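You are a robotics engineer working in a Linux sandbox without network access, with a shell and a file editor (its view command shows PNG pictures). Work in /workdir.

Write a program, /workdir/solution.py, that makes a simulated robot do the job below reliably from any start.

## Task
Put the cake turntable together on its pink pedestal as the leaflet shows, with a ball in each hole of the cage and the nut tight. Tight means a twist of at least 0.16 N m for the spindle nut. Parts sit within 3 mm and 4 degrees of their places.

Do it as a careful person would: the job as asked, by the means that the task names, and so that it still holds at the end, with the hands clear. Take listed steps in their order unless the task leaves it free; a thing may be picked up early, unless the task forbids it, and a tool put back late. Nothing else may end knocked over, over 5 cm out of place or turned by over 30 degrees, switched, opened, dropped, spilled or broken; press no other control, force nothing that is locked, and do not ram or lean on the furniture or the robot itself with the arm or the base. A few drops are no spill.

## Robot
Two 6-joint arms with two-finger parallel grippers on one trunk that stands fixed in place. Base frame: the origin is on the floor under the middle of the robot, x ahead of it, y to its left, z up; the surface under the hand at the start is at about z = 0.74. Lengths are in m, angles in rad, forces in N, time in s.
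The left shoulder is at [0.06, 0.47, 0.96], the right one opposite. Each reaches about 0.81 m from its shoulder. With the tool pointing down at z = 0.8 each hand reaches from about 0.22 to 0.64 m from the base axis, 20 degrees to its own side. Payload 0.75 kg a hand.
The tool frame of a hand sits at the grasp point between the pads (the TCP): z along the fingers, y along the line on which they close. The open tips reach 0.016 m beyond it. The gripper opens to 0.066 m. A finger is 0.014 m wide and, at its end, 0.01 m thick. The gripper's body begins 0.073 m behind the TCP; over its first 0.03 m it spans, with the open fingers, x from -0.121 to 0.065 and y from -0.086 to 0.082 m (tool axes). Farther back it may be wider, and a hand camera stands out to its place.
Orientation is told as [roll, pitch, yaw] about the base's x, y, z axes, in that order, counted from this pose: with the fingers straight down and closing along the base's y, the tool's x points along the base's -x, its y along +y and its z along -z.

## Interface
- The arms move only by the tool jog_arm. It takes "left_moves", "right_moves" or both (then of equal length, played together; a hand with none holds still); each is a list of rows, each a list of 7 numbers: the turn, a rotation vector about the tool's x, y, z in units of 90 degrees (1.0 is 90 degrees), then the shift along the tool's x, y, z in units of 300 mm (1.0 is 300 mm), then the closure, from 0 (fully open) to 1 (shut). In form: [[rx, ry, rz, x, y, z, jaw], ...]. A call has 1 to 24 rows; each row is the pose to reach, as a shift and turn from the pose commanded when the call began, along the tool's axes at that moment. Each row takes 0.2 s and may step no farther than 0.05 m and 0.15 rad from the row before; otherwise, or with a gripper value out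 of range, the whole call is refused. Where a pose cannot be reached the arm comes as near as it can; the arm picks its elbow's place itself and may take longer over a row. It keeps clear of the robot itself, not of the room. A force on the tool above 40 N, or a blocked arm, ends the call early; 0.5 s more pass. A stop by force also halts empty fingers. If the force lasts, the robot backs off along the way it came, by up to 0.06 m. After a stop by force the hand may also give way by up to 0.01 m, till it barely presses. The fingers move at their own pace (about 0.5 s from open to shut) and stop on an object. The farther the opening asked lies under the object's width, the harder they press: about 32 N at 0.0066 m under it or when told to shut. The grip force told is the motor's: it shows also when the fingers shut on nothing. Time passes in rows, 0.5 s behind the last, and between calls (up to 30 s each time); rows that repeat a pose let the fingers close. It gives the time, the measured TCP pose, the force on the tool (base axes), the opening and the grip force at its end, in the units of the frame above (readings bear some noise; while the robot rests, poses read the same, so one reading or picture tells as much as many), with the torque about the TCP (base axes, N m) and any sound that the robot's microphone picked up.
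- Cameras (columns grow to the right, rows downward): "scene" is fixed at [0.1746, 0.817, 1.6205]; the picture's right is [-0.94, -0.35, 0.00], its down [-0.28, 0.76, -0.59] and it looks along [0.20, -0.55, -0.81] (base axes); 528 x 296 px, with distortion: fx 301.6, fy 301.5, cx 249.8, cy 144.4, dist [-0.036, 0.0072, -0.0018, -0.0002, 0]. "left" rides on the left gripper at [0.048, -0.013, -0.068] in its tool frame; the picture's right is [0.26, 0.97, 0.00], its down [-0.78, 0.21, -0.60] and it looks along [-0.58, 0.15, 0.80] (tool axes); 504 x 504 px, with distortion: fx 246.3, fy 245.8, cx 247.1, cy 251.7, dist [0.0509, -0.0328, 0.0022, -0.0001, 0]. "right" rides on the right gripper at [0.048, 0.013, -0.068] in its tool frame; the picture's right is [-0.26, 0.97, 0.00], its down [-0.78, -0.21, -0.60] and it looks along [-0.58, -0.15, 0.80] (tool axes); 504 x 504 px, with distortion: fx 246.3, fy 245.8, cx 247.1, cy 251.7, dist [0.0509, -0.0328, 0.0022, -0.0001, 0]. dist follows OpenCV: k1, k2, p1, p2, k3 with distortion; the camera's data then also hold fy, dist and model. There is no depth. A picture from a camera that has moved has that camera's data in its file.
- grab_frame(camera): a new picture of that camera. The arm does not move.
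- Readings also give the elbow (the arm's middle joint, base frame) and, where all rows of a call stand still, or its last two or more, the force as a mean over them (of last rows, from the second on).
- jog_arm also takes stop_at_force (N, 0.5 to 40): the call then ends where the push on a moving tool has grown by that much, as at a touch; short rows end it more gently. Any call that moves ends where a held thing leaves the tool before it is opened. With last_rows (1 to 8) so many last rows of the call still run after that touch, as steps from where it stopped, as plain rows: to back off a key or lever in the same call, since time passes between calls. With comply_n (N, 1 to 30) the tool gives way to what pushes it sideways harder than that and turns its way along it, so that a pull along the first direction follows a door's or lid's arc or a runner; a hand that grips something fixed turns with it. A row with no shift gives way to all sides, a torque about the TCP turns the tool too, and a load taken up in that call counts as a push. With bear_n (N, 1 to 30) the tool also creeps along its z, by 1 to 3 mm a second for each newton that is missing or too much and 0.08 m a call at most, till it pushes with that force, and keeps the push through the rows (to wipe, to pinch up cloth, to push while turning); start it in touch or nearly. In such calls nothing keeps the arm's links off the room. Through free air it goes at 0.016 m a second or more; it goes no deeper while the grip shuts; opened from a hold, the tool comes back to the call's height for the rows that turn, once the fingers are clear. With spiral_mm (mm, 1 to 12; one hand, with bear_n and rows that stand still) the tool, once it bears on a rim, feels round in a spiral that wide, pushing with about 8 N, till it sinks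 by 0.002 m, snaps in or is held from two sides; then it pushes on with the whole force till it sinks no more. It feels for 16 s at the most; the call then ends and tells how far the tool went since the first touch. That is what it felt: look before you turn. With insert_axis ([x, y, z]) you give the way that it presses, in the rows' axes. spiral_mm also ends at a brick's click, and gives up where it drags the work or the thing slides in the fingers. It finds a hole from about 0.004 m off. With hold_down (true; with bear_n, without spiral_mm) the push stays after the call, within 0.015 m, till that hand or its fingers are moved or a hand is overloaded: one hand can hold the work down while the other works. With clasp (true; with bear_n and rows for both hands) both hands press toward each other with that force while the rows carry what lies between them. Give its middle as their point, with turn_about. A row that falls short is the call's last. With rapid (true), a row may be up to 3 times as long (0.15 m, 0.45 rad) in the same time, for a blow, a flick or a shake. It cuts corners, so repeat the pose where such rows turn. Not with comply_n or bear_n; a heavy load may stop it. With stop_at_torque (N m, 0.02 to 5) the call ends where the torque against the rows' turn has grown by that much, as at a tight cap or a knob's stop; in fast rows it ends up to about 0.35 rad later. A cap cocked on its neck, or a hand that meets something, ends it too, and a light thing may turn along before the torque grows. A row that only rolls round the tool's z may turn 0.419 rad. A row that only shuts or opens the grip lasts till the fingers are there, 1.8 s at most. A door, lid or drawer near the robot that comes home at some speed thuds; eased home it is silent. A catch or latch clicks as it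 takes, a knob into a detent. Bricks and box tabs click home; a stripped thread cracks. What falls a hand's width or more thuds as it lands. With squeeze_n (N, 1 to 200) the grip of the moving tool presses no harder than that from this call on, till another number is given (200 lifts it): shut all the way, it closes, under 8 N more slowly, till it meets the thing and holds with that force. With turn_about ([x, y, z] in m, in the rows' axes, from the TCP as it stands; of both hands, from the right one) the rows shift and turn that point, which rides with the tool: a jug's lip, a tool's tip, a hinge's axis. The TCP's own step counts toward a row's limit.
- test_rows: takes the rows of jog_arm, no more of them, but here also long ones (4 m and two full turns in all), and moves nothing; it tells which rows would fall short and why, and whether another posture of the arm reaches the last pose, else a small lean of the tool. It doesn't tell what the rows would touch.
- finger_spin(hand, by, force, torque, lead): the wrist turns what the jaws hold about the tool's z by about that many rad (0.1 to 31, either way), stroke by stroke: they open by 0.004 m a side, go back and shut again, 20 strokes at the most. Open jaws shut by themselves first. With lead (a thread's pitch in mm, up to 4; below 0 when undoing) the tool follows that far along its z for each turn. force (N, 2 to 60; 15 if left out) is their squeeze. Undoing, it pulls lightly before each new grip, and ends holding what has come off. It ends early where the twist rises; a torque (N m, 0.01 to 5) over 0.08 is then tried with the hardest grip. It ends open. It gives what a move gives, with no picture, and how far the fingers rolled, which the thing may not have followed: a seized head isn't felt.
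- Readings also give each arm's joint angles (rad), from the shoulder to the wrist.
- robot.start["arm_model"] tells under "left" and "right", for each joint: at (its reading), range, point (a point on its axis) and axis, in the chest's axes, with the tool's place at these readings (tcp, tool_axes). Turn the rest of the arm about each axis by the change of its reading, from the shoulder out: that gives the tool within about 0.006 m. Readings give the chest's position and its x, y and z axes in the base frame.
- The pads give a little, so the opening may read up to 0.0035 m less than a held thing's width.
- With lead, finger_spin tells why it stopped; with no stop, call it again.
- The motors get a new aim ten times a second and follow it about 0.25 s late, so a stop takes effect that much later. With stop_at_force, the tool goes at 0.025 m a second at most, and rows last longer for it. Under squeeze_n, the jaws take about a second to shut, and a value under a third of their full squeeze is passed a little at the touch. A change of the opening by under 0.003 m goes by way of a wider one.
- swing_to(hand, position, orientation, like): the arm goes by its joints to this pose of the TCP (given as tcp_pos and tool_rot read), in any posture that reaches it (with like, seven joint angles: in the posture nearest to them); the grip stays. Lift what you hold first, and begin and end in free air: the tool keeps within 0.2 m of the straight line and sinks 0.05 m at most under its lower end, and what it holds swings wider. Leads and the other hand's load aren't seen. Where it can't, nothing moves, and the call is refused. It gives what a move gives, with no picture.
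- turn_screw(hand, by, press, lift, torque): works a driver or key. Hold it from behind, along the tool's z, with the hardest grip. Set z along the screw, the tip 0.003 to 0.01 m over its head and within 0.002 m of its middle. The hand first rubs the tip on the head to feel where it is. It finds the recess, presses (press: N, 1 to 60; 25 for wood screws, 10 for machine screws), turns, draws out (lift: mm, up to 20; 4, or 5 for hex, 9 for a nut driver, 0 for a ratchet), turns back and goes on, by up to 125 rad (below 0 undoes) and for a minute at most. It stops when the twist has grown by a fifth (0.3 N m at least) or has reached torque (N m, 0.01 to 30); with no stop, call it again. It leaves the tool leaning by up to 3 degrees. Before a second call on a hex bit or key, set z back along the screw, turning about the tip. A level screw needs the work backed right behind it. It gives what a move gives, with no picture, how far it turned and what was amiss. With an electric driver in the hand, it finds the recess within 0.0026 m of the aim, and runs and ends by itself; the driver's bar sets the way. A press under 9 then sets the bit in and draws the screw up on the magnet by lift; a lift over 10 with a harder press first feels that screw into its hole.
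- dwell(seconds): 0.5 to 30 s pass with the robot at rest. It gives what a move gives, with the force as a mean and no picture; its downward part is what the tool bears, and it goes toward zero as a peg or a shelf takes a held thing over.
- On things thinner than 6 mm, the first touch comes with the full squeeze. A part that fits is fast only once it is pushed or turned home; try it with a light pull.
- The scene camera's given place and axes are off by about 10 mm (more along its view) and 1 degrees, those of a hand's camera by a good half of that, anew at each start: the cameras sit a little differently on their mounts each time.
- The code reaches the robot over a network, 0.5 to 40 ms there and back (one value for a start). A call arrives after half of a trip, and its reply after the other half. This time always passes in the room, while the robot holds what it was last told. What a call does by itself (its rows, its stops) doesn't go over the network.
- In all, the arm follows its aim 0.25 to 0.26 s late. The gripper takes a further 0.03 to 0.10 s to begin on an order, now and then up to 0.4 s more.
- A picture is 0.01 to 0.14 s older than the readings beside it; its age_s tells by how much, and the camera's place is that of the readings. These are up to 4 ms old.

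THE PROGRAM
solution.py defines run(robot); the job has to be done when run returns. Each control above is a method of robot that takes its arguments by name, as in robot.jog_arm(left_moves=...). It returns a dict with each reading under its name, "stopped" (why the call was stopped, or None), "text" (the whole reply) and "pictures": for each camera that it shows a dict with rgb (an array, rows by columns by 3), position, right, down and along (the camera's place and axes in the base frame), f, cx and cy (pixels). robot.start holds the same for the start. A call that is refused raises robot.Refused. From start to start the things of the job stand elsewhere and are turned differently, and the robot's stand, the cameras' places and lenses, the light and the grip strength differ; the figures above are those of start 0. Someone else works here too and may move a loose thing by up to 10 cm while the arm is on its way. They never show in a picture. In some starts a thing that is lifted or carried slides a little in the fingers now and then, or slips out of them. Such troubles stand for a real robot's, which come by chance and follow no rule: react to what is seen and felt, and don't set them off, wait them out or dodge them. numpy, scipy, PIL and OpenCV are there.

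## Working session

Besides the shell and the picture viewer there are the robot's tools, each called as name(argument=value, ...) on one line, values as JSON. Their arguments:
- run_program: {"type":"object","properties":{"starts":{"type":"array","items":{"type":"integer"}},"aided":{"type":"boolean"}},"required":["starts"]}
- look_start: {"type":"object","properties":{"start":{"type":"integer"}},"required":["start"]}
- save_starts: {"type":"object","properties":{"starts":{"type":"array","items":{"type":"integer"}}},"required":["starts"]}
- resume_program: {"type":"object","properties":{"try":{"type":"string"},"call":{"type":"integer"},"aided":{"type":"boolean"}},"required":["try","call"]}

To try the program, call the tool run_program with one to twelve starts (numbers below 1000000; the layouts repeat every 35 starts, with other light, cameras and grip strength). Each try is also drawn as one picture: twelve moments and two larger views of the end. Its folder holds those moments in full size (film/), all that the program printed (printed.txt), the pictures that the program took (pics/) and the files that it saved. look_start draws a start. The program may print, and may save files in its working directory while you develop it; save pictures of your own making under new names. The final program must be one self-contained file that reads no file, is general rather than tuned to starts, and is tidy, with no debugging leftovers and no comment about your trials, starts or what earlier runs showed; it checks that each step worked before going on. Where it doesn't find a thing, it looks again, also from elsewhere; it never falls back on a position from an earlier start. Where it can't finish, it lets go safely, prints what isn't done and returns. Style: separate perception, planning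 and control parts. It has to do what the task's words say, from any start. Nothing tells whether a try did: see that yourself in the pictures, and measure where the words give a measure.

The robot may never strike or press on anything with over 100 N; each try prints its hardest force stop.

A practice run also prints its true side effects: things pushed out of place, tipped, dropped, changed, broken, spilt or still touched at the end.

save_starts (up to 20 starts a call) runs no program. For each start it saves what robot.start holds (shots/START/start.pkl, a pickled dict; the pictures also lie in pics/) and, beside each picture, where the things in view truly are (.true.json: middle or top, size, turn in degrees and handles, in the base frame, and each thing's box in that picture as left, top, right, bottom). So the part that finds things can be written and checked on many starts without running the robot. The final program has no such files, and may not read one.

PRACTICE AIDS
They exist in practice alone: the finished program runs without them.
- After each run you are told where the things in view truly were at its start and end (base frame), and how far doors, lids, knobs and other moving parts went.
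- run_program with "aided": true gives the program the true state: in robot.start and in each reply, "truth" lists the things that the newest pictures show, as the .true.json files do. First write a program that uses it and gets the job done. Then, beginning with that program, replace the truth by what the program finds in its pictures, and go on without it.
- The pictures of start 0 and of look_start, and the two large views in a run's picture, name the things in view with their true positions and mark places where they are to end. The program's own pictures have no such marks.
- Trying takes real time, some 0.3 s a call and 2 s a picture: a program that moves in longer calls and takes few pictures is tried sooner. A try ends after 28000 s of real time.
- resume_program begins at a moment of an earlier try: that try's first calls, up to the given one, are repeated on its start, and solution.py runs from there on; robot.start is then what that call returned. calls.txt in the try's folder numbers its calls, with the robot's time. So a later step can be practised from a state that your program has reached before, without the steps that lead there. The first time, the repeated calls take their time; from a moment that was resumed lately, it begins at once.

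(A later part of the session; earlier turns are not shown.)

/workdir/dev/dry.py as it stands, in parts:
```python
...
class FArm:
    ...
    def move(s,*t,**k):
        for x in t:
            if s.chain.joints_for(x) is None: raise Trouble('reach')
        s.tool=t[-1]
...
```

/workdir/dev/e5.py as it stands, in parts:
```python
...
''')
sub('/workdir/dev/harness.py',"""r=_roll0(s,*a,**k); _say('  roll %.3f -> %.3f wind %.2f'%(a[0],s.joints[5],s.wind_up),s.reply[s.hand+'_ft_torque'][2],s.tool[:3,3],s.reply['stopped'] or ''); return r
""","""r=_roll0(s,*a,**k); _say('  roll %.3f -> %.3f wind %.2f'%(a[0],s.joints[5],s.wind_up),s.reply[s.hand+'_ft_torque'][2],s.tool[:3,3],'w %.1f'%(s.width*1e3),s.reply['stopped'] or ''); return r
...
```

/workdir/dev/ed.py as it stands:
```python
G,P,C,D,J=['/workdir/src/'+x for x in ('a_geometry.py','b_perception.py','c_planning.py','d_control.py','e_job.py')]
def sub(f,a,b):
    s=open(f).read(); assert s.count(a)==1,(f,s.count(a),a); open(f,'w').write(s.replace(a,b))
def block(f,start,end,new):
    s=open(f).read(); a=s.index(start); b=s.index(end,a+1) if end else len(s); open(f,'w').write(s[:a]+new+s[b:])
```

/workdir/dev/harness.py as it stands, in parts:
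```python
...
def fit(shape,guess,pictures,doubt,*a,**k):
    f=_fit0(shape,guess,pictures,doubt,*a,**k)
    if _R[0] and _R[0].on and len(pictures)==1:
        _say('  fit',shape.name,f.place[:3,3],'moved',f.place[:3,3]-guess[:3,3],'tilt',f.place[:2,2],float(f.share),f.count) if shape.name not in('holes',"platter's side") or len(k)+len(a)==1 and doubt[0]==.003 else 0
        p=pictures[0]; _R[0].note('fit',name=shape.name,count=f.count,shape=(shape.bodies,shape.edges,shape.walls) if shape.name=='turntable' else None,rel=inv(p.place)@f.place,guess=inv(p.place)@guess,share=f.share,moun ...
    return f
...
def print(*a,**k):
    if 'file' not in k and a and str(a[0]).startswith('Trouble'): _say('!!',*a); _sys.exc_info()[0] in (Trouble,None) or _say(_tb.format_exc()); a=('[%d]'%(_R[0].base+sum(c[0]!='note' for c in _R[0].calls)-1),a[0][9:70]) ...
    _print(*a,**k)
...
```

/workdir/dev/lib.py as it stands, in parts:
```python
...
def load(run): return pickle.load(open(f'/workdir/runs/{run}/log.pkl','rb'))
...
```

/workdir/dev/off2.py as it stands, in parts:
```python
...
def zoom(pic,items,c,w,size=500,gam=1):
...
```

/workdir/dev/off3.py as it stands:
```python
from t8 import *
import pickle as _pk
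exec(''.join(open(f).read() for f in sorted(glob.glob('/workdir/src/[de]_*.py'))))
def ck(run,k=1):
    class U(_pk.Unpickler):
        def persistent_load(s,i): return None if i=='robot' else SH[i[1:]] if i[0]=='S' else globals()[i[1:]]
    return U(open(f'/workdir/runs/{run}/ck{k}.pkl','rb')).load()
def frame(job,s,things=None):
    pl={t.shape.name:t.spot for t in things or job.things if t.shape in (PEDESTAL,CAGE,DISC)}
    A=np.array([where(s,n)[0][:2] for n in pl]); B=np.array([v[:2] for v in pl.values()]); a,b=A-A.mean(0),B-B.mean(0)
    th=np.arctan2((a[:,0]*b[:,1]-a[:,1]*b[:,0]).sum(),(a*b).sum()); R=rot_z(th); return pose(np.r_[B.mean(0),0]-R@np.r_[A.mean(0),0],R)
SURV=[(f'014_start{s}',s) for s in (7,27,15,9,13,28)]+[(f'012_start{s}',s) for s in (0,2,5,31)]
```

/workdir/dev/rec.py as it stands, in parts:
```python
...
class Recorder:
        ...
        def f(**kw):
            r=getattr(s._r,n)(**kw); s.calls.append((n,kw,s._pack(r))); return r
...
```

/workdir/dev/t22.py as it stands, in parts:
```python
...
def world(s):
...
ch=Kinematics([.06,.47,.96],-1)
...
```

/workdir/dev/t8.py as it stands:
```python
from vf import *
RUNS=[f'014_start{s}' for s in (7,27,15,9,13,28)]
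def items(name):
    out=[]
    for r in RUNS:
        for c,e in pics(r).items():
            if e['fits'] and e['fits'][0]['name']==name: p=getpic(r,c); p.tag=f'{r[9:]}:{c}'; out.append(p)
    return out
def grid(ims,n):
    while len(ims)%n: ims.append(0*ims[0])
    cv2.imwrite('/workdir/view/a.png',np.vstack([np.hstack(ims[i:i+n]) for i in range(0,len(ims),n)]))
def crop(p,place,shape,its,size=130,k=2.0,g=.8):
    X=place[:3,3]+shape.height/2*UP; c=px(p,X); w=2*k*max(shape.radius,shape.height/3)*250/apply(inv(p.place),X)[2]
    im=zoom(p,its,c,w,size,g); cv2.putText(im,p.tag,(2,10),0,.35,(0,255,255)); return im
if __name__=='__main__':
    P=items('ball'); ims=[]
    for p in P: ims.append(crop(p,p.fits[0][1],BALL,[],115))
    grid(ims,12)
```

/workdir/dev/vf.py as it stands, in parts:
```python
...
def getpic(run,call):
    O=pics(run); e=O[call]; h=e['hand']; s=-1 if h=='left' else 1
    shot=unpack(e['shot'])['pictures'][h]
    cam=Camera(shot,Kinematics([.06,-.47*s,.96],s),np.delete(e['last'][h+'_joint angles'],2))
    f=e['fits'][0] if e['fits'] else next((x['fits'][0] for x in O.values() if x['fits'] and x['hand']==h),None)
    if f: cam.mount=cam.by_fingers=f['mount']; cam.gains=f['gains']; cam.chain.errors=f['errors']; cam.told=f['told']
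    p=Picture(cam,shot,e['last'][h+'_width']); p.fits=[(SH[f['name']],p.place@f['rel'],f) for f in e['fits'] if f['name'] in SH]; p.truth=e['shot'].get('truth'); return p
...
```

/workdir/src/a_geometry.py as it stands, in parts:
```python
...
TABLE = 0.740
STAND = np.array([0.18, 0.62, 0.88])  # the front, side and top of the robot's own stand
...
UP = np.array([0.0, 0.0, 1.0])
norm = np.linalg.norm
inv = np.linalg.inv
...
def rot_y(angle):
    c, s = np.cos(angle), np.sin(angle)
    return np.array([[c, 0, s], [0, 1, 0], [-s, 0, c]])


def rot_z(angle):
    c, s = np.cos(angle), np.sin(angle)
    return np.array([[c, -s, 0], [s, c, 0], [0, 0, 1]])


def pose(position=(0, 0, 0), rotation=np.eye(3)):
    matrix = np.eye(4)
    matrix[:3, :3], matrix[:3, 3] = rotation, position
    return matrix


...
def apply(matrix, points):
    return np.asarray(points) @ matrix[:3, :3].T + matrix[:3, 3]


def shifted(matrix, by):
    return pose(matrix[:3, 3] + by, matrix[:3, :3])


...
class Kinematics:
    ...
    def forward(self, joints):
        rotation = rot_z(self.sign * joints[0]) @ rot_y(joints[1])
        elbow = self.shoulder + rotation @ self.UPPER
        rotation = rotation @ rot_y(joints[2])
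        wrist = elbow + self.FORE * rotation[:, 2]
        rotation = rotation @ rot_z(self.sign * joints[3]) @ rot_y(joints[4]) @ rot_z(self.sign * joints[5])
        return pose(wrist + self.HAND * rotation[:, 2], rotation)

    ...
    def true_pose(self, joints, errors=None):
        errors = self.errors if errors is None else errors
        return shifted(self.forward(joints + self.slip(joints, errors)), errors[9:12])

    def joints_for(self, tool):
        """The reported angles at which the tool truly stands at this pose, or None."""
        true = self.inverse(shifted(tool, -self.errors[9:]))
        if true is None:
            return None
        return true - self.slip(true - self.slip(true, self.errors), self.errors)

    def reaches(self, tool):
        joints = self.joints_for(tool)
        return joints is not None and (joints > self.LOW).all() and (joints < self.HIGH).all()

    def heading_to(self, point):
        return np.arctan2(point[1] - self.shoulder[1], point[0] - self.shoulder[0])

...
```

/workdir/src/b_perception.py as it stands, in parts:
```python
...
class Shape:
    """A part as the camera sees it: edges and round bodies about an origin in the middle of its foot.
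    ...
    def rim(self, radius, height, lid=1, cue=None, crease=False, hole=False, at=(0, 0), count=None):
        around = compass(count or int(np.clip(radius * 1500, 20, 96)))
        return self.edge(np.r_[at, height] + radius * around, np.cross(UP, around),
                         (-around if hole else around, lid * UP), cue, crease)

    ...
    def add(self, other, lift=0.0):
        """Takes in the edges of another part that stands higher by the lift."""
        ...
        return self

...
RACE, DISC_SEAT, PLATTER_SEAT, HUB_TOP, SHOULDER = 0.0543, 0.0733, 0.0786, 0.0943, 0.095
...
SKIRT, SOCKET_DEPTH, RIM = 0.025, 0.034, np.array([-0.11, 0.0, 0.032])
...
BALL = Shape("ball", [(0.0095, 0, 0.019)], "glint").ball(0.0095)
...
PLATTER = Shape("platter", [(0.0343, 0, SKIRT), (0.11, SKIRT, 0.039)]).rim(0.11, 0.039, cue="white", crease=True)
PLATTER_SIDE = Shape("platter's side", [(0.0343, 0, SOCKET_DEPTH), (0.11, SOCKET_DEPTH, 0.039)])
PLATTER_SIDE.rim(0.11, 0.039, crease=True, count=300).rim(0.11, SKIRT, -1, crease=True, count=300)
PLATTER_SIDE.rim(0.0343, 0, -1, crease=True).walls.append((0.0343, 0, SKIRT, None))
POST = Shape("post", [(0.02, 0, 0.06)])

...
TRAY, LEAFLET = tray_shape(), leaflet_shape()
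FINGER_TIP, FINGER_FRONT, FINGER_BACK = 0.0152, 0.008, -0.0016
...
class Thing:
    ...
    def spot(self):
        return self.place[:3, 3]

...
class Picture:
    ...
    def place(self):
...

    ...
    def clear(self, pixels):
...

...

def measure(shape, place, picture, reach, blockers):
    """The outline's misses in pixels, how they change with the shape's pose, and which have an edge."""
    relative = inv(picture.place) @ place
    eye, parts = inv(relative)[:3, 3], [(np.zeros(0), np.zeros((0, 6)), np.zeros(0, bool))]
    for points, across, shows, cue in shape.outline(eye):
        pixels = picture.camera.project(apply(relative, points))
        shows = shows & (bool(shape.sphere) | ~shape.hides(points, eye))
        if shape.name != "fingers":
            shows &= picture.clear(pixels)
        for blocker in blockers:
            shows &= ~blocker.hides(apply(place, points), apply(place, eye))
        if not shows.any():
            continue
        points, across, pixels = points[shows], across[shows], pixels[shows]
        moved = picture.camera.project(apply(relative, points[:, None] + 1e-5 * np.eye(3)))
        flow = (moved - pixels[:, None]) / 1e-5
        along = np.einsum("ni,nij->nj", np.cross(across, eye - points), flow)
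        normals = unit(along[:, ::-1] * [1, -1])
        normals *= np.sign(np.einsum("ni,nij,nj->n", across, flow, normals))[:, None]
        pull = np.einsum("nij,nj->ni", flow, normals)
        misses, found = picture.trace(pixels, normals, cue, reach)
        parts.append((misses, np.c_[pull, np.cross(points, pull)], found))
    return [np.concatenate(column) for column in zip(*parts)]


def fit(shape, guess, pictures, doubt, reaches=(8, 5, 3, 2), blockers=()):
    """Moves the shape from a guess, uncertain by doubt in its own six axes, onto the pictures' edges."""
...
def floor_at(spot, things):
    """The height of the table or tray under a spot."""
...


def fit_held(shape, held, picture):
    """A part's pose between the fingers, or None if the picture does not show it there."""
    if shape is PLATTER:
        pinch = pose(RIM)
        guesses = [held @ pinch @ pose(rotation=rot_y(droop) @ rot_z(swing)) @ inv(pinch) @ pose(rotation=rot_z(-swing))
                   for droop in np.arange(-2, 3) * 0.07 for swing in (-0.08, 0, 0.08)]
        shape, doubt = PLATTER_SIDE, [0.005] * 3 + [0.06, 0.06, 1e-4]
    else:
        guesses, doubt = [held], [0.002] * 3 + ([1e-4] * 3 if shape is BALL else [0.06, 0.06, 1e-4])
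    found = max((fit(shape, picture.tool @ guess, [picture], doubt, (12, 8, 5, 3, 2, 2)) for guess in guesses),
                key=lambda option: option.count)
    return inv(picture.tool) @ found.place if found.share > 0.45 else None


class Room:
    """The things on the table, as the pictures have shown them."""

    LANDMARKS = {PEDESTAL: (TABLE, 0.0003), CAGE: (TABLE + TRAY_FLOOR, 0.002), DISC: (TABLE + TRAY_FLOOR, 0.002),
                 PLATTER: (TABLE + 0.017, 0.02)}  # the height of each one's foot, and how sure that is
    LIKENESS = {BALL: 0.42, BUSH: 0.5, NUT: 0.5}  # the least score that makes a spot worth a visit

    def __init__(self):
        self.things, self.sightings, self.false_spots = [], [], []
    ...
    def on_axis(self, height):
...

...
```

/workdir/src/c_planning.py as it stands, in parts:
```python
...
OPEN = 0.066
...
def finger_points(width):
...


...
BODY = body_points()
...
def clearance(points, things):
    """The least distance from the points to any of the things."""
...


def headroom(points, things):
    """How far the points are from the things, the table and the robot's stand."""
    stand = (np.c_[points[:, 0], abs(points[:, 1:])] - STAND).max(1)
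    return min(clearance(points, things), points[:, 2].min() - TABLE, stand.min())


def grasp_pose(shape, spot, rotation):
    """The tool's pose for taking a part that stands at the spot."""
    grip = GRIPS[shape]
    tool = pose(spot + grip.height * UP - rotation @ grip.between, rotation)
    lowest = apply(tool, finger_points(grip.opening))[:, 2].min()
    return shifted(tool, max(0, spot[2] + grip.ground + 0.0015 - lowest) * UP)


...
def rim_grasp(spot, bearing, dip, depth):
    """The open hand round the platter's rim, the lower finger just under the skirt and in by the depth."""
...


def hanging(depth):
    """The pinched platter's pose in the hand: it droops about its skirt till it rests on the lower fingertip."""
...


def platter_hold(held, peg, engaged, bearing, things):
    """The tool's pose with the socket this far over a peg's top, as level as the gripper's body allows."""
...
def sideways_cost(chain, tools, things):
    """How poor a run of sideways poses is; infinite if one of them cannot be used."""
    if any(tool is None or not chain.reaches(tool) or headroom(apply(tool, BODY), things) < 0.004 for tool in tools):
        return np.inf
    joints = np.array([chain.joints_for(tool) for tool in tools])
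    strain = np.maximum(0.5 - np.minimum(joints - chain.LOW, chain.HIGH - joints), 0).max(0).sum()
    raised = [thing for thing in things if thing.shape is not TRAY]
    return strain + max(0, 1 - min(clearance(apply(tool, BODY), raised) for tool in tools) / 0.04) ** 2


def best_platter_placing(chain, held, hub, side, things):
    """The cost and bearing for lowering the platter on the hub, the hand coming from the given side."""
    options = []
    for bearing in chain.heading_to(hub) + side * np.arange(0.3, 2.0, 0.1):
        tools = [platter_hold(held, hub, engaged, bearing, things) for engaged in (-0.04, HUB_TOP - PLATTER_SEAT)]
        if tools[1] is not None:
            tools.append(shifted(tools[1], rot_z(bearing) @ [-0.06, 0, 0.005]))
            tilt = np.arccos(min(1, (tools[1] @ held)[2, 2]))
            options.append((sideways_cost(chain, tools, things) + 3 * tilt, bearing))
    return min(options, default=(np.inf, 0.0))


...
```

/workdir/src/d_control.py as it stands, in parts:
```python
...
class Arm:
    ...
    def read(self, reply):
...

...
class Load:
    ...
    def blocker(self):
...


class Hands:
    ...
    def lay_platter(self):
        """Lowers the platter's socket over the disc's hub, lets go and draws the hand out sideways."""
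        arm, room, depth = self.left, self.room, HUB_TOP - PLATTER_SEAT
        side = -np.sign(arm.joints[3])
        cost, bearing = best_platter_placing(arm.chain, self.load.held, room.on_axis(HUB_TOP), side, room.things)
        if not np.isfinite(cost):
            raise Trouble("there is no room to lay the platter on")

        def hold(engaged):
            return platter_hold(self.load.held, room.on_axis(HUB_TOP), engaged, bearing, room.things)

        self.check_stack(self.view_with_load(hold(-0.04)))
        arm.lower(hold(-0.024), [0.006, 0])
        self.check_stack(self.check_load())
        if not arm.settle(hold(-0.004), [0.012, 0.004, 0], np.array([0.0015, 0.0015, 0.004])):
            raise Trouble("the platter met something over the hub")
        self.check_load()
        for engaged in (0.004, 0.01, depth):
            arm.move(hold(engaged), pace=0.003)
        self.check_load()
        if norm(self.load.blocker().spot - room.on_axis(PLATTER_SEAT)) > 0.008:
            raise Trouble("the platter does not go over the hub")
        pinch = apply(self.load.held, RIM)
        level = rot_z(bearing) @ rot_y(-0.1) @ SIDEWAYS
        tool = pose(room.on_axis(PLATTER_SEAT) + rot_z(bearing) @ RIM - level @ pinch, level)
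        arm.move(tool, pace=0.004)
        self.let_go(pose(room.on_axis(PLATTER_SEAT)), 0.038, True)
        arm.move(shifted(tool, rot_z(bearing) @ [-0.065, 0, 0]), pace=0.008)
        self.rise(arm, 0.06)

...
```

View /workdir/view/a.png

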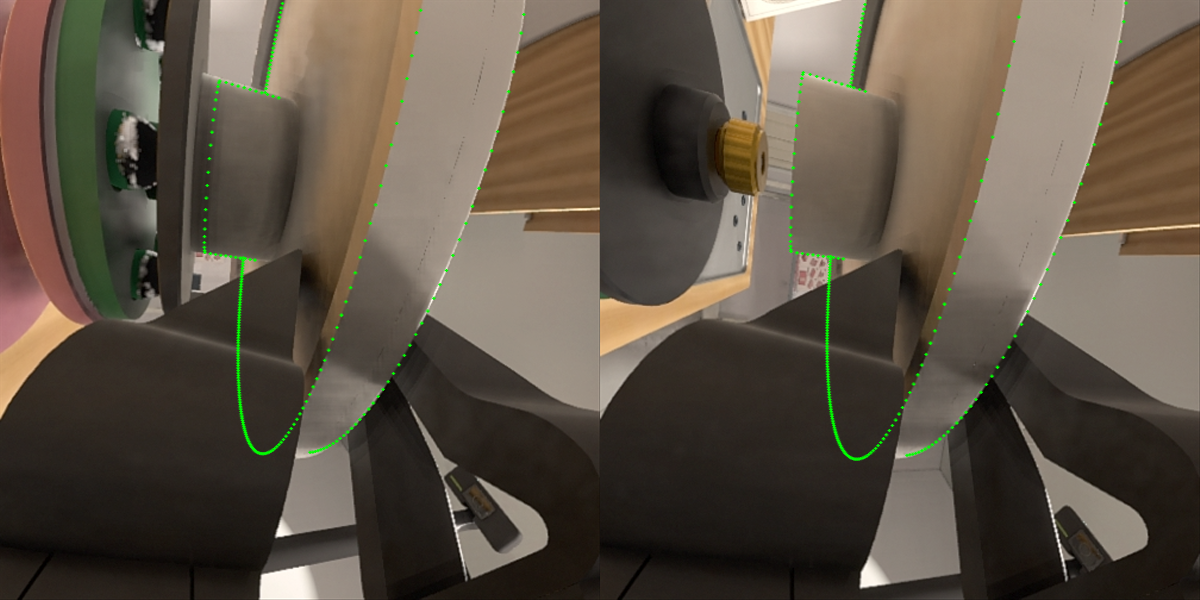

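```bash
cd /workdir/dev && export OMP_NUM_THREADS=1 OPENBLAS_NUM_THREADS=1 && grep -c "held platter" ../runs/0{18,19,20,21,24}*/dev.txt | grep -v ":0"; cat > t27.py <<'EOF'
from off3 import *
import vf,re,sys
def mk(n_near,n_far,n_sock,walls):
    S=Shape("platter's side", [(0.0343, 0, SOCKET_DEPTH), (0.11, SOCKET_DEPTH, 0.039)])
    S.rim(0.11, 0.039, crease=True, count=n_near).rim(0.11, SKIRT, -1, crease=True, count=n_far).rim(0.0343, 0, -1, crease=True,count=n_sock)
    S.walls+=[(0.0343, 0, SKIRT, None)]*walls; return S
for S in (mk(300,300,51,1),mk(300,200,160,2)):
  print()
  for run in ('024_start44','024_start61','021_start0','021_start7','020_start0'):
    try: lines=[l for l in open(f'/workdir/runs/{run}/dev.txt') if 'held platter' in l and 'NONE' not in l]
    except Exception: continue
    out=[]
    for l in lines[:8]:
        n=int(l.split()[0]); p=vf.getpic(run,n); F=[f for f in p.fits if f[0].name=="platter's side"]
        G=[p.place@f[2]['guess'] for f in F]
        R=[fit(S,g,[p],[0.005] * 3 + [0.06, 0.06, 1e-4],(12, 8, 5, 3, 2, 2)) for g in G]
        R=[(r.count,(inv(p.tool)@r.place)[2,2],r.share) for r in R]; R.sort(reverse=True)
        sec=next((r for r in R if abs(r[1]-R[0][1])>.02),(0,0,0))
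        out.append('%d:%.3f/%d(%.2f) %.2f/%d'%(n,R[0][1],R[0][0],R[0][2],sec[1],sec[0]))
    print(run,*out,sep=' | ',flush=True)
EOF
python3 t27.py
```

```text
../runs/021_start0/dev.txt:6
../runs/021_start27/dev.txt:6
../runs/024_start44/dev.txt:9
../runs/024_start61/dev.txt:5

024_start44 | 477:0.191/90(0.68) 0.15/69 | 480:0.191/85(0.65) 0.15/81 | 483:0.191/87(0.65) 0.15/83 | 487:0.191/84(0.63) 0.15/76 | 491:0.147/83(0.61) 0.19/82 | 494:0.190/87(0.66) 0.15/81 | 497:0.190/83(0.62) 0.15/83 | 501:0.192/85(0.65) 0.15/80
024_start61 | 442:0.214/79(0.50) 0.41/72 | 446:0.075/173(0.91) 0.16/84 | 449:0.075/170(0.91) 0.03/122 | 453:0.076/169(0.91) 0.03/120 | 457:0.073/161(0.85) 0.03/125
021_start0 | 532:0.187/102(0.90) 0.16/74 | 535:0.189/100(0.89) 0.14/75 | 538:0.189/99(0.89) 0.14/78 | 542:0.190/98(0.88) 0.14/74 | 546:0.189/99(0.88) 0.15/86 | 548:0.123/104(0.86) 0.08/73
021_start7
020_start0

024_start44 | 477:0.189/138(0.78) 0.15/80 | 480:0.188/129(0.73) 0.15/89 | 483:0.187/133(0.75) 0.33/95 | 487:0.188/126(0.72) 0.15/86 | 491:0.135/122(0.68) 0.33/120 | 494:0.187/138(0.78) 0.32/133 | 497:0.187/133(0.75) 0.35/110 | 501:0.188/142(0.80) 0.15/90
024_start61 | 442:0.378/120(0.41) 0.45/98 | 446:0.075/206(0.94) 0.15/93 | 449:0.076/202(0.93) 0.05/118 | 453:0.077/197(0.91) 0.03/107 | 457:0.074/167(0.77) 0.04/157
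021_start0 | 532:0.188/119(0.83) 0.31/67 | 535:0.190/121(0.85) 0.14/69 | 538:0.190/127(0.89) 0.24/66 | 542:0.190/121(0.85) 0.24/78 | 546:0.188/126(0.89) 0.15/100 | 548:0.124/131(0.90) 0.20/88
021_start7
020_start0
```

```bash
cd /workdir/dev && export OMP_NUM_THREADS=1 OPENBLAS_NUM_THREADS=1 && awk '/STEP 13/,0' ../runs/024_start61/dev.txt | cut -c1-140 | sed -n 4,22p; cat > t26.py <<'EOF'
from off3 import *
import vf,time
run='024_start61'
ims=[]
for n in (442,446):
    p=vf.getpic(run,n); F=[f for f in p.fits if f[0] is PLATTER_SIDE]
    b=max(F,key=lambda f:f[2]['count'])
    ims.append(vf.zoom(p,[(PLATTER_SIDE,b[1],(0,255,0))],(252,252),504,550,.8))
cv2.imwrite('/workdir/view/a.png',np.hstack(ims[:2]))
EOF
python3 t26.py
```

```text
433   l move [280.0, 700.5, 841.2] lean 1.07 miss [1.3, 0.3, -0.2] w 65.7 
434   l move [280.0, 700.5, 821.2] lean 1.07 miss [1.4, 1.1, -0.9] w 65.7 
435   l move [280.0, 700.5, 811.2] lean 1.07 miss [0.7, 0.9, -0.7] w 65.7 
436   fit platter's side [365.9, 609.5, 741.3] moved [-2.3, -0.2, -1.7] tilt [-0.7, 7.7] 0.964 296
437   l move [287.3, 690.3, 801.1] lean 1.07 miss [-1.8, -1.4, -0.3] w 65.7 
438   l move [302.8, 673.5, 788.6] lean 1.07 miss [-0.5, -1.3, 0.3] w 65.7 
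439   l jaw 0 w 24.3 33.0 
441   l move [298.6, 678.1, 858.6] lean 1.80 miss [0.8, -0.5, -0.1] w 13.7 
442   held platter [2.5, -55.1, 84.6] [-36.3, 976.2, 214.0] at [363.9, 609.4, 822.4] [-36.3, -21.2]
443   l move [300.8, 678.2, 911.2] lean 1.79 miss [-0.2, -1.6, 0.1] w 13.7 
445   l move [367.1, 374.4, 911.2] lean 1.79 miss [1.6, -1.3, -3.0] w 13.7 
446   held platter [-0.0, -39.5, 95.8] [1.2, 997.2, 74.8] at [381.0, 272.8, 888.9] [15.4, 137.6]
446   fit turntable [380.1, 283.8, 738.6] moved [-1.4, 2.7, -2.5] tilt [2.3, 4.0] 0.923 24
447   l move [366.1, 381.6, 895.1] lean 1.65 miss [0.7, -0.4, -2.3] w 13.7 
448   l move [366.1, 381.6, 889.1] lean 1.65 miss [-0.4, -0.4, -2.5] w 13.7 
449   held platter [0.3, -39.6, 95.7] [1.4, 997.2, 75.4] at [379.2, 284.8, 853.4] [-0.0, -7.0]
449   fit turntable [379.9, 282.8, 739.2] moved [-0.3, -1.4, 0.7] tilt [1.8, 4.3] 0.569 33
450   l move [365.6, 380.5, 881.8] lean 1.65 miss [0.6, 0.9, -0.4] w 13.7 
451   l move [365.6, 380.5, 873.8] lean 1.65 miss [-0.6, -0.4, -0.1] w 13.7 
```

View /workdir/view/a.png

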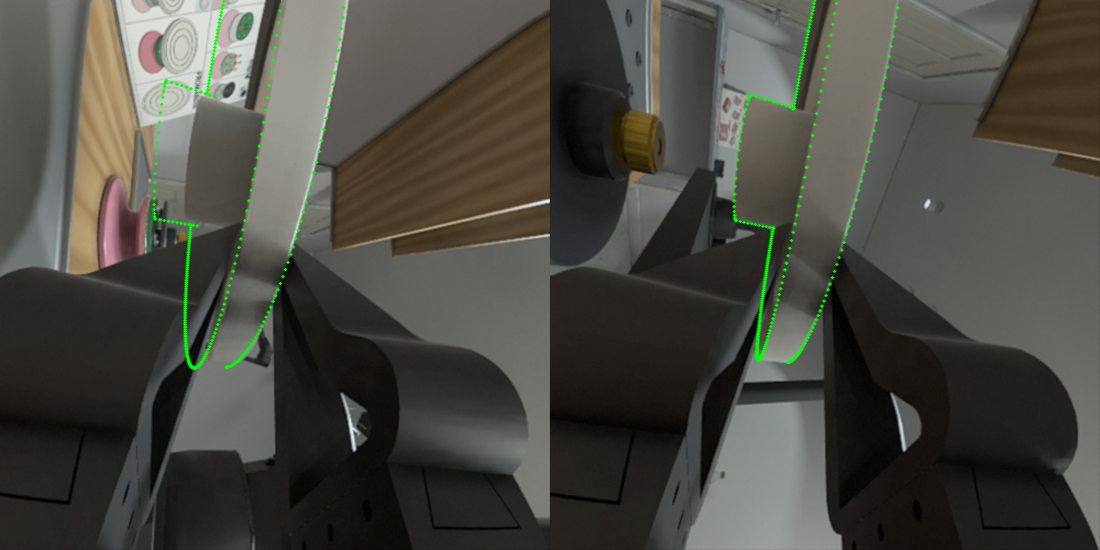

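```bash
cd /workdir/dev && export OMP_NUM_THREADS=1 OPENBLAS_NUM_THREADS=1 && python3 - <<'EOF'
from ed import *
sub(P,'''PLATTER_SIDE = Shape("platter's side", [(0.0343, 0, SOCKET_DEPTH), (0.11, SOCKET_DEPTH, 0.039)])
PLATTER_SIDE.rim(0.11, 0.039, crease=True, count=300).rim(0.11, SKIRT, -1, crease=True, count=300)
PLATTER_SIDE.rim(0.0343, 0, -1, crease=True).walls.append((0.0343, 0, SKIRT, None))
''','''SOCKET = Shape("socket", [(0.0343, 0, SOCKET_DEPTH), (0.11, SOCKET_DEPTH, 0.039)])
SOCKET.rim(0.0343, 0, -1, crease=True).walls.append((0.0343, 0, SKIRT, None))
PLATTER_SIDE = Shape("platter's side", SOCKET.bodies).add(SOCKET)
PLATTER_SIDE.rim(0.11, 0.039, crease=True, count=300).rim(0.11, SKIRT, -1, crease=True, count=240)
''')
block(P,"def fit_held(","class Room:",'''def fit_held(shape, held, picture):
    """A part's pose between the fingers, or None if the picture does not show it there."""
    if shape is PLATTER:
        found = fit_pinched(held, picture)
    else:
        tilt = 1e-4 if shape is BALL else 0.06
        found = fit(shape, picture.tool @ held, [picture], [0.002, 0.002, 0.002, tilt, tilt, 1e-4], WIDE)
    return inv(picture.tool) @ found.place if found.share > 0.45 else None


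def fit_pinched(held, picture):
    """The platter may have drooped or swung about the pinch; its socket tells the right fit from the near ones."""
    pinch, droop, options = pose(RIM), np.arcsin(held[2, 2]), []
    for change, swing in [(0, 0), *itertools.product(np.arange(0, 0.5, 0.05) - droop, (-0.07, 0, 0.07))]:
        guess = held @ pinch @ pose(rotation=rot_y(change) @ rot_z(swing)) @ inv(pinch) @ pose(rotation=rot_z(-swing))
        found = fit(PLATTER_SIDE, picture.tool @ guess, [picture], [0.005] * 3 + [0.06, 0.06, 1e-4], WIDE)
        socket = fit(SOCKET, found.place, [picture], [1e-5] * 6, (2,))
        options.append((found.share + socket.share + 0.1 * (not options), found))
    return max(options, key=lambda option: option[0])[1]


''')
s=open(P).read()
s=s.replace("(12, 8, 5, 3, 2, 2)","WIDE").replace('''def measure(shape,''','''WIDE = (12, 8, 5, 3, 2, 2)  # how many pixels away a fit seeks its edges, round by round


def measure(shape,''',1)
open(P,'w').write(s)
sub(D,"(12, 8, 5, 3, 2, 2)","WIDE")
EOF
cat > t27.py <<'EOF'
from off3 import *
import vf,re,sys
_f=fit; REC=[]
def fit(*a,**k):
    r=_f(*a,**k); REC.append(r); return r
exec(open('/workdir/src/b_perception.py').read().split('def fit_held(')[1].split('class Room:')[0].join(['def fit_held(','']))
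for run in ('024_start44','024_start61','021_start0','021_start27'):
    lines=[l for l in open(f'/workdir/runs/{run}/dev.txt') if 'held platter' in l and 'NONE' not in l]
    out=[]; held=hanging(.025)
    for l in lines:
        n=int(l.split()[0]); p=vf.getpic(run,n); F=[f for f in p.fits if f[0].name=="platter's side"]
        if l is lines[0]: held=inv(p.tool)@p.place@F[7][2]['guess'] if len(F)>7 else held
        REC.clear(); t0=time.time(); h=fit_held(PLATTER,held,p); held=held if h is None else h
        R=sorted([(a.share+b.share,(inv(p.tool)@a.place)[2,2],a.share) for a,b in zip(REC[::2],REC[1::2])],reverse=True)
        sec=next((r for r in R if abs(r[1]-held[2,2])>.02),(0,0,0))
        out.append('%d:%.3f/%.2f(%.2f) %.2f/%.2f'%(n,held[2,2],R[0][0],R[0][2],sec[1],sec[0]))
    print(run,*out,'%.1fs'%(time.time()-t0),sep=' | ',flush=True)
EOF
python3 t27.py
```

```text
024_start44 | 477:0.181/1.55(0.68) 0.44/0.87 | 480:0.191/1.45(0.64) 0.38/1.02 | 483:0.190/1.55(0.68) 0.32/1.08 | 487:0.190/1.43(0.65) 0.29/1.01 | 491:0.134/1.33(0.55) 0.22/1.31 | 494:0.189/1.50(0.67) 0.15/1.03 | 497:0.190/1.49(0.66) 0.36/1.20 | 501:0.192/1.17(0.66) 0.24/1.03 | 505:0.190/1.29(0.68) 0.26/1.24 | 0.9s
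024_start61 | 442:0.073/1.57(0.82) 0.02/1.01 | 446:0.075/1.80(0.91) 0.03/1.11 | 449:0.075/1.85(0.92) 0.03/1.05 | 453:0.076/1.74(0.90) 0.03/1.03 | 457:0.073/1.43(0.84) 0.03/1.24 | 0.8s
021_start0 | 532:0.187/1.73(0.91) 0.31/0.96 | 535:0.190/1.68(0.86) 0.31/1.15 | 538:0.190/1.73(0.87) 0.24/1.21 | 542:0.190/1.73(0.87) 0.24/1.17 | 546:0.189/1.74(0.88) 0.15/1.47 | 548:0.123/1.59(0.88) 0.20/1.24 | 0.7s
021_start27 | 413:0.286/1.80(0.90) 0.24/1.00 | 416:0.286/1.74(0.87) 0.33/1.27 | 419:0.286/1.68(0.83) 0.24/1.06 | 423:0.287/1.74(0.88) 0.24/1.15 | 427:0.285/1.61(0.82) 0.31/1.38 | 429:0.111/1.53(0.84) 0.14/1.40 | 0.9s
```

```bash
cd /workdir/dev && export OMP_NUM_THREADS=1 OPENBLAS_NUM_THREADS=1 && python3 - <<'EOF'
from ed import *
block(C,"def headroom(","def grasp_pose(",'''def from_stand(points):
    return (np.c_[points[:, 0], abs(points[:, 1:])] - STAND).max(1).min()


def headroom(points, things):
    """How far the points are from the things, the table and the robot's stand."""
    return min(clearance(points, things), points[:, 2].min() - TABLE, from_stand(points))


''')
sub(C,'''    return strain + max(0, 1 - min(clearance(apply(tool, BODY), raised) for tool in tools) / 0.04) ** 2
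''','''    room = min(min(clearance(body, raised), from_stand(body)) for body in (apply(tool, BODY) for tool in tools))
    return strain + max(0, 1 - room / 0.04) ** 2


def way_out(held, bearing):
    """The level shift that draws the fingers from under the platter's skirt."""
    return rot_z(bearing) @ [apply(held, RIM)[2] - FINGER_TIP - 0.016, 0, 0]
''')
sub(C,"tools.append(shifted(tools[1], rot_z(bearing) @ [-0.06, 0, 0.005]))","tools.append(shifted(tools[1], way_out(held, bearing)))")
sub(D,'''        if norm(self.load.blocker().spot - room.on_axis(PLATTER_SEAT)) > 0.008:''','''        if norm(self.load.blocker().spot - room.on_axis(PLATTER_SEAT)) > 0.012:''')
sub(D,'''        pinch = apply(self.load.held, RIM)
''','''        pinch, out = apply(self.load.held, RIM), way_out(self.load.held, bearing)
''')
sub(D,"arm.move(shifted(tool, rot_z(bearing) @ [-0.065, 0, 0]), pace=0.008)","arm.move(shifted(tool, out), pace=0.008)")
s=open('harness.py').read().replace('''('holes',"platter's side")''','''('holes',"platter's side",'socket')''')
open('harness.py','w').write(s)
EOF
timeout 560 python3 t22.py | cut -c1-150
```

```text
0 0 [0.5  0.56 0.77] -1 turn -0.8 dip 0.25 depth 42 [-0.8  0.7  2.1  1.6  1.3  1.9] tilt0 0.33 | 0.5 turn -1.0 [-0.2  0.8  2.2  1.3  1.8  1.7] 0.04 8.
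1 0 [0.49 0.56 0.77] -1 turn -1.0 dip 0.35 depth 42 [-0.8  0.7  2.1  1.4  1.3  2. ] tilt0 0.34 | 0.4 turn -0.9 [-0.3  0.8  2.2  1.5  1.8  1.7] 0.01 7.
2 0 [0.42 0.72 0.74] -1 turn -1.0 dip 0.50 depth 31 [-1.2  0.7  2.1  1.4  1.1  2. ] tilt0 0.32 | 0.5 turn -0.8 [-0.4  0.9  2.2  1.6  1.8  1.7] 0.02 3.
3 1 [0.54 0.63 0.77] -1 turn -0.7 dip 0.25 depth 42 [-0.8  0.7  2.1  1.9  1.2  1.9] tilt0 0.27 | 0.3 turn -0.7 [-0.2  0.9  2.1  1.9  1.7  1.7] 0.00 6.
4 1 [0.5  0.57 0.77] -1 turn -1.0 dip 0.35 depth 42 [-0.9  0.7  2.   1.4  1.3  2. ] tilt0 0.34 | 0.5 turn -1.0 [-0.4  0.8  2.2  1.3  1.8  1.7] 0.01 5.
5 1 [0.5  0.46 0.77] -1 turn -0.7 dip 0.35 depth 42 [-0.6  0.6  2.3  1.8  1.2  1.8] tilt0 0.33 | 0.4 turn -0.5 [0.1 0.8 2.1 2.2 1.6 1.7] 0.04 4.2s
6 0 [0.54 0.43 0.77] -1 turn -0.7 dip 0.35 depth 42 [-0.4  0.6  2.2  1.8  1.1  1.9] tilt0 0.34 | 0.3 turn -0.6 [0.2 0.8 2.1 2.1 1.7 1.8] 0.01 3.7s
7 there is no room to take the platter by its rim
8 0 [0.46 0.46 0.77] -1 turn -1.1 dip 0.35 depth 42 [-0.7  0.7  2.   1.2  1.3  2. ] tilt0 0.34 | 0.4 turn -0.7 [0.1 0.8 2.3 1.8 1.7 1.6] 0.04 4.3s
9 0 [0.53 0.57 0.77] -1 turn -0.7 dip 0.25 depth 42 [-0.8  0.7  2.2  1.9  1.2  1.8] tilt0 0.27 | 0.4 turn -0.6 [-0.2  0.8  2.3  1.9  1.7  1.6] 0.04 3.
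10 1 [0.5  0.47 0.77] -1 turn -0.7 dip 0.35 depth 42 [-0.6  0.6  2.3  1.8  1.2  1.8] tilt0 0.33 | 0.3 turn -0.7 [0.2 0.9 2.  1.9 1.7 1.8] 0.00 5.6s
11 there is no room to take the platter by its rim
12 0 [0.53 0.51 0.77] -1 turn -0.7 dip 0.25 depth 42 [-0.6  0.7  2.2  1.9  1.2  1.8] tilt0 0.33 | 0.4 turn -0.5 [0.2 0.8 2.2 2.2 1.7 1.6] 0.00 4.8s
13 0 [0.55 0.55 0.77] -1 turn -0.7 dip 0.25 depth 42 [-0.7  0.7  2.2  1.9  1.2  1.8] tilt0 0.27 | 0.3 turn -0.7 [-0.   0.9  1.9  2.   1.6  1.9] 0.00 3
14 0 [0.49 0.58 0.77] -1 turn -1.0 dip 0.35 depth 42 [-0.9  0.7  2.   1.4  1.3  2. ] tilt0 0.34 | 0.5 turn -0.9 [-0.3  0.8  2.2  1.5  1.7  1.7] 0.04 4
15 0 [0.37 0.67 0.74] -1 turn -1.2 dip 0.50 depth 31 [-1.3  0.7  2.   1.   1.3  2. ] tilt0 0.32 | 0.5 turn -0.7 [-0.2  0.9  2.1  1.8  1.8  1.7] 0.02 1
16 0 [0.37 0.51 0.74] -1 turn -1.6 dip 0.50 depth 31 [-0.8  0.7  1.9  0.8  1.4  2. ] tilt0 0.32 | 0.5 turn -0.7 [-0.   0.9  2.1  1.9  1.8  1.7] 0.02 1
17 1 [0.5  0.36 0.77] -1 turn -0.5 dip 0.35 depth 42 [-0.3  0.6  2.4  2.1  1.1  1.7] tilt0 0.34 | 0.4 turn -0.6 [0.4 0.8 2.2 2.  1.6 1.7] 0.04 3.8s
18 0 [0.41 0.6  0.74] -1 turn -1.2 dip 0.50 depth 31 [-1.1  0.7  2.   1.   1.3  2. ] tilt0 0.32 | 0.5 turn -0.6 [0.  0.9 2.1 2.  1.8 1.7] 0.02 1.1s
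19 0 [0.49 0.59 0.77] -1 turn -1.0 dip 0.35 depth 42 [-0.9  0.7  2.   1.4  1.3  2. ] tilt0 0.33 | 0.9 turn -0.4 [0.  0.8 2.4 2.2 1.8 1.5] 0.00 5.9s
20 1 [0.56 0.46 0.77] -1 turn -0.7 dip 0.35 depth 42 [-0.5  0.6  2.2  1.9  1.1  1.9] tilt0 0.33 | 0.3 turn -0.7 [0.2 1.  1.7 2.  1.6 2. ] 0.00 4.6s
21 0 [0.43 0.68 0.74] -1 turn -1.1 dip 0.50 depth 31 [-1.2  0.7  2.   1.2  1.2  2.1] tilt0 0.32 | 0.4 turn -0.5 [0.1 0.9 2.  2.3 1.7 1.8] 0.02 2.2s
22 0 [0.38 0.67 0.74] -1 turn -1.2 dip 0.50 depth 31 [-1.2  0.7  1.9  1.   1.3  2. ] tilt0 0.32 | 0.6 turn -1.0 [-0.3  0.9  2.1  1.3  1.9  1.7] 0.02 2
23 0 [0.4  0.6  0.74] -1 turn -1.4 dip 0.50 depth 31 [-1.   0.7  1.9  0.9  1.4  2. ] tilt0 0.32 | 0.5 turn -0.7 [-0.1  0.9  2.2  1.8  1.8  1.6] 0.02 1
24 there is no room to take the platter by its rim
25 0 [0.5  0.52 0.77] -1 turn -0.8 dip 0.35 depth 42 [-0.7  0.6  2.2  1.6  1.2  1.9] tilt0 0.33 | 0.4 turn -0.6 [-0.   0.8  2.2  2.   1.7  1.7] 0.04 3
26 there is no room to take the platter by its rim
27 0 [0.41 0.77 0.74] -1 turn -0.8 dip 0.50 depth 31 [-1.3  0.6  2.1  1.6  1.   2. ] tilt0 0.32 | 0.5 turn -0.7 [-0.4  0.9  2.2  1.8  1.8  1.6] 0.02 2
28 0 [0.49 0.37 0.77] -1 turn -0.8 dip 0.30 depth 42 [-0.4  0.7  2.2  1.6  1.2  1.9] tilt0 0.34 | 0.4 turn -0.7 [0.4 0.8 2.1 1.9 1.7 1.8] 0.04 7.6s
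29 0 [0.49 0.46 0.77] -1 turn -0.8 dip 0.25 depth 42 [-0.6  0.7  2.2  1.6  1.3  1.8] tilt0 0.34 | 0.3 turn -0.6 [0.2 0.8 2.2 2.  1.7 1.6] 0.00 7.3s
30 there is no room to take the platter by its rim
31 0 [0.5  0.56 0.77] -1 turn -0.8 dip 0.25 depth 42 [-0.8  0.7  2.1  1.6  1.3  1.9] tilt0 0.33 | 0.4 turn -0.7 [-0.3  0.8  2.3  1.8  1.7  1.6] 0.04 4
32 0 [0.38 0.68 0.74] -1 turn -1.2 dip 0.50 depth 31 [-1.3  0.7  1.9  1.   1.3  2.1] tilt0 0.32 | 0.5 turn -0.7 [-0.2  0.9  2.1  1.9  1.8  1.7] 0.02 2
33 0 [0.49 0.49 0.77] -1 turn -0.8 dip 0.35 depth 42 [-0.7  0.6  2.2  1.6  1.2  1.9] tilt0 0.34 | 1.1 turn -0.8 [0.1 0.9 1.8 1.9 1.7 1.9] 0.00 4.6s
34 0 [0.39 0.69 0.74] -1 turn -1.1 dip 0.50 depth 31 [-1.3  0.7  2.   1.2  1.2  2. ] tilt0 0.32 | 0.5 turn -0.7 [-0.3  0.9  2.2  1.8  1.8  1.7] 0.02 2
```

```bash
cd /workdir/dev && export OMP_NUM_THREADS=1 OPENBLAS_NUM_THREADS=1 && cat > t28.py <<'EOF'
from t22 import *
for s in (7,11,24,26,30):
    T,P,ped,tr=world(s); O=[t for t in T if t is not P]; floor=floor_at(P.spot,T); print(s,P.spot.round(3),ped.round(2),floor,[(t.spot.round(2),round(np.arctan2(t.place[1,0],t.place[0,0]),2)) for t in T if t.shape is TRAY])
    for side in (-1,1):
      later,_=best_platter_placing(ch,hanging(.025),ped+HUB_TOP*UP,side,O); ok=[]
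      for turn,dip in itertools.product(np.arange(0.5, 1.9, 0.15), np.arange(0.25, 0.62, 0.05)):
        b=ch.heading_to(P.spot)+side*turn
        depth = min(0.042, (P.spot[2] + SKIRT - floor - 0.002 - 0.013 * np.cos(dip)) / np.sin(dip))
        tool = rim_grasp(P.spot, b, dip, depth); tools = [tool, tool @ pose([0, 0, -depth - 0.02])]
        f=min(clearance(apply(t, finger_points(OPEN)), O) for t in tools)
        if f>0 and all(ch.reaches(t) for t in tools) and min(min(clearance(apply(t,BODY),O),apply(t,BODY)[:,2].min()-TABLE) for t in tools)>.004: ok.append('%.2f/%.2f f%.0f st%.0f'%(turn,dip,f*1e3,1e3*min(from_stand(apply(t,BODY)) for t in tools)))
      print('   ',side,round(later,2),ok[:7])
EOF
python3 t28.py
```

```text
7 [0.41 0.51 0.74] [0.45 0.1  0.74] 0.744 [(array([ 0.51, -0.2 ,  0.74]), np.float64(0.0)), (array([0.5 , 0.42, 0.74]), np.float64(-0.03))]
    -1 inf ['0.50/0.45 f8 st-44', '0.50/0.50 f10 st-37', '0.50/0.55 f12 st-29', '0.50/0.60 f13 st-24', '0.65/0.45 f3 st-44', '0.65/0.50 f4 st-37', '0.65/0.55 f5 st-29']
    1 inf ['0.50/0.60 f1 st-10', '0.95/0.45 f2 st41', '0.95/0.50 f3 st44', '0.95/0.55 f4 st48', '0.95/0.60 f5 st52', '1.10/0.45 f3 st79', '1.10/0.60 f6 st83']
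11 [0.49 0.6  0.77] [0.43 0.25 0.74] 0.744 [(array([ 0.46, -0.04,  0.74]), np.float64(0.0)), (array([0.45, 0.6 , 0.74]), np.float64(0.0))]
    -1 inf ['0.50/0.25 f27 st2', '0.50/0.30 f29 st13', '0.50/0.35 f28 st13', '0.50/0.40 f26 st12', '0.50/0.45 f25 st15', '0.50/0.50 f23 st26', '0.50/0.55 f21 st35']
    1 inf ['0.50/0.25 f15 st36', '0.50/0.30 f17 st40', '0.50/0.35 f19 st44', '0.50/0.40 f21 st49', '0.50/0.45 f23 st53', '0.50/0.50 f23 st59', '0.50/0.55 f21 st70']
24 [0.38 0.49 0.74] [0.37 0.23 0.74] 0.744 [(array([ 0.46, -0.04,  0.74]), np.float64(0.0)), (array([0.45, 0.58, 0.74]), np.float64(0.0))]
    -1 inf ['0.65/0.45 f2 st-57', '0.65/0.50 f1 st-51', '0.80/0.45 f2 st-56', '0.80/0.50 f3 st-51', '0.80/0.55 f4 st-45', '0.80/0.60 f5 st-43', '0.95/0.60 f6 st-35']
    1 inf ['0.65/0.60 f6 st-22']
26 [0.37 0.6  0.74] [0.38 0.28 0.74] 0.744 [(array([0.46, 0.  , 0.74]), np.float64(0.0)), (array([0.45, 0.63, 0.74]), np.float64(0.05))]
    -1 inf ['0.50/0.45 f3 st-55', '0.50/0.50 f3 st-51', '0.50/0.55 f3 st-45', '0.50/0.60 f4 st-39', '0.65/0.50 f2 st-54', '0.65/0.55 f3 st-51', '0.65/0.60 f2 st-45']
    1 inf ['0.50/0.45 f2 st-20', '0.50/0.50 f3 st-18', '0.50/0.55 f4 st-15', '0.50/0.60 f5 st-13', '0.65/0.45 f2 st7', '0.65/0.50 f4 st9', '0.65/0.55 f5 st11']
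30 [0.51 0.47 0.77] [0.39 0.14 0.74] 0.744 [(array([ 0.46, -0.14,  0.74]), np.float64(0.0)), (array([0.46, 0.46, 0.74]), np.float64(0.0))]
    -1 inf ['0.50/0.25 f27 st11', '0.50/0.30 f29 st10', '0.50/0.35 f28 st19', '0.50/0.40 f26 st22', '0.50/0.45 f25 st27', '0.50/0.50 f23 st31', '0.50/0.55 f21 st36']
    1 inf ['0.50/0.25 f27 st-4', '0.50/0.30 f29 st3', '0.50/0.35 f28 st16', '0.50/0.40 f26 st22', '0.50/0.45 f25 st27', '0.50/0.50 f23 st31', '0.50/0.55 f21 st36']
```

```bash
cd /workdir/dev && export OMP_NUM_THREADS=1 OPENBLAS_NUM_THREADS=1 && cat > t29.py <<'EOF'
from t22 import *
import pickle
run='024_start44'; job=ck(run,13); arm=job.hands.left
C=[c for c in pickle.load(open(f'/workdir/runs/{run}/log.pkl','rb')) if c[0]!='note']
for n in (507,508):
    q=np.delete(C[n][2]['left_joint angles'],2); print(q.round(2),[ (lambda B:(round(from_stand(B),3),BODY[(np.c_[B[:, 0], abs(B[:, 1:])] - STAND).max(1).argmin()].round(3),B[(np.c_[B[:, 0], abs(B[:, 1:])] - STAND).max(1).argmin()].round(3)))(apply(t,BODY)) for t in (arm.chain.true_pose(q),arm.chain.forward(q))]); print(C[n][2]['stopped'])
for s in (7,11,24,26,30):
    T,P,ped,tr=world(s); O=[t for t in T if t is not P]; hub=ped+HUB_TOP*UP; held=hanging(.025); out=[]
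    for turn in np.arange(0.1, 2.0, 0.1):
        b=ch.heading_to(hub)-turn
        tools = [platter_hold(held, hub, e, b, O) for e in (-0.04, HUB_TOP - PLATTER_SEAT)]
        if tools[1] is None or tools[0] is None: out.append('%.1f:none'%turn); continue
        tools.append(shifted(tools[1], way_out(held, b)))
        Q=np.array([ch.joints_for(t) for t in tools])
        out.append('%.1f:st%.0f q3 %.2f q5 %.2f'%(turn,1e3*min(from_stand(apply(t,BODY)) for t in tools),Q[:,2].max(),Q[:,4].max()))
    print(s,*out[:13],sep=' | ')
EOF
python3 t29.py; python3 - <<'EOF'
import pickle
st=pickle.load(open('/workdir/shots/0/start.pkl','rb')); print(st['arm_model']['left']['range'])
EOF
```

```text
[-0.26  0.78  2.48  1.71  1.64  1.48] [(np.float64(0.03), array([-0.12,  0.04, -0.13]), array([0.21, 0.41, 0.87])), (np.float64(0.008), array([-0.12, -0.04, -0.13]), array([0.19, 0.41, 0.8 ]))]
None
[-0.37  0.79  2.49  1.6   1.63  1.46] [(np.float64(0.017), array([-0.12,  0.04, -0.13]), array([0.2 , 0.43, 0.87])), (np.float64(-0.004), array([-0.12, -0.04, -0.13]), array([0.18, 0.43, 0.8 ]))]
None
[[-3.05433, 3.05433], [-1.81514, 1.22173], [0.0, 0.0], [0.03491, 3.10669], [-3.05433, 3.05433], [-1.8326, 2.19911], [-3.05433, 3.05433]]Traceback (most recent call last):
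  File "/workdir/dev/t29.py", line 14, in <module>
    Q=np.array([ch.joints_for(t) for t in tools])
ValueError: setting an array element with a sequence. The requested array has an inhomogeneous shape after 1 dimensions. The detected shape was (3,) + inhomogeneous part.
```

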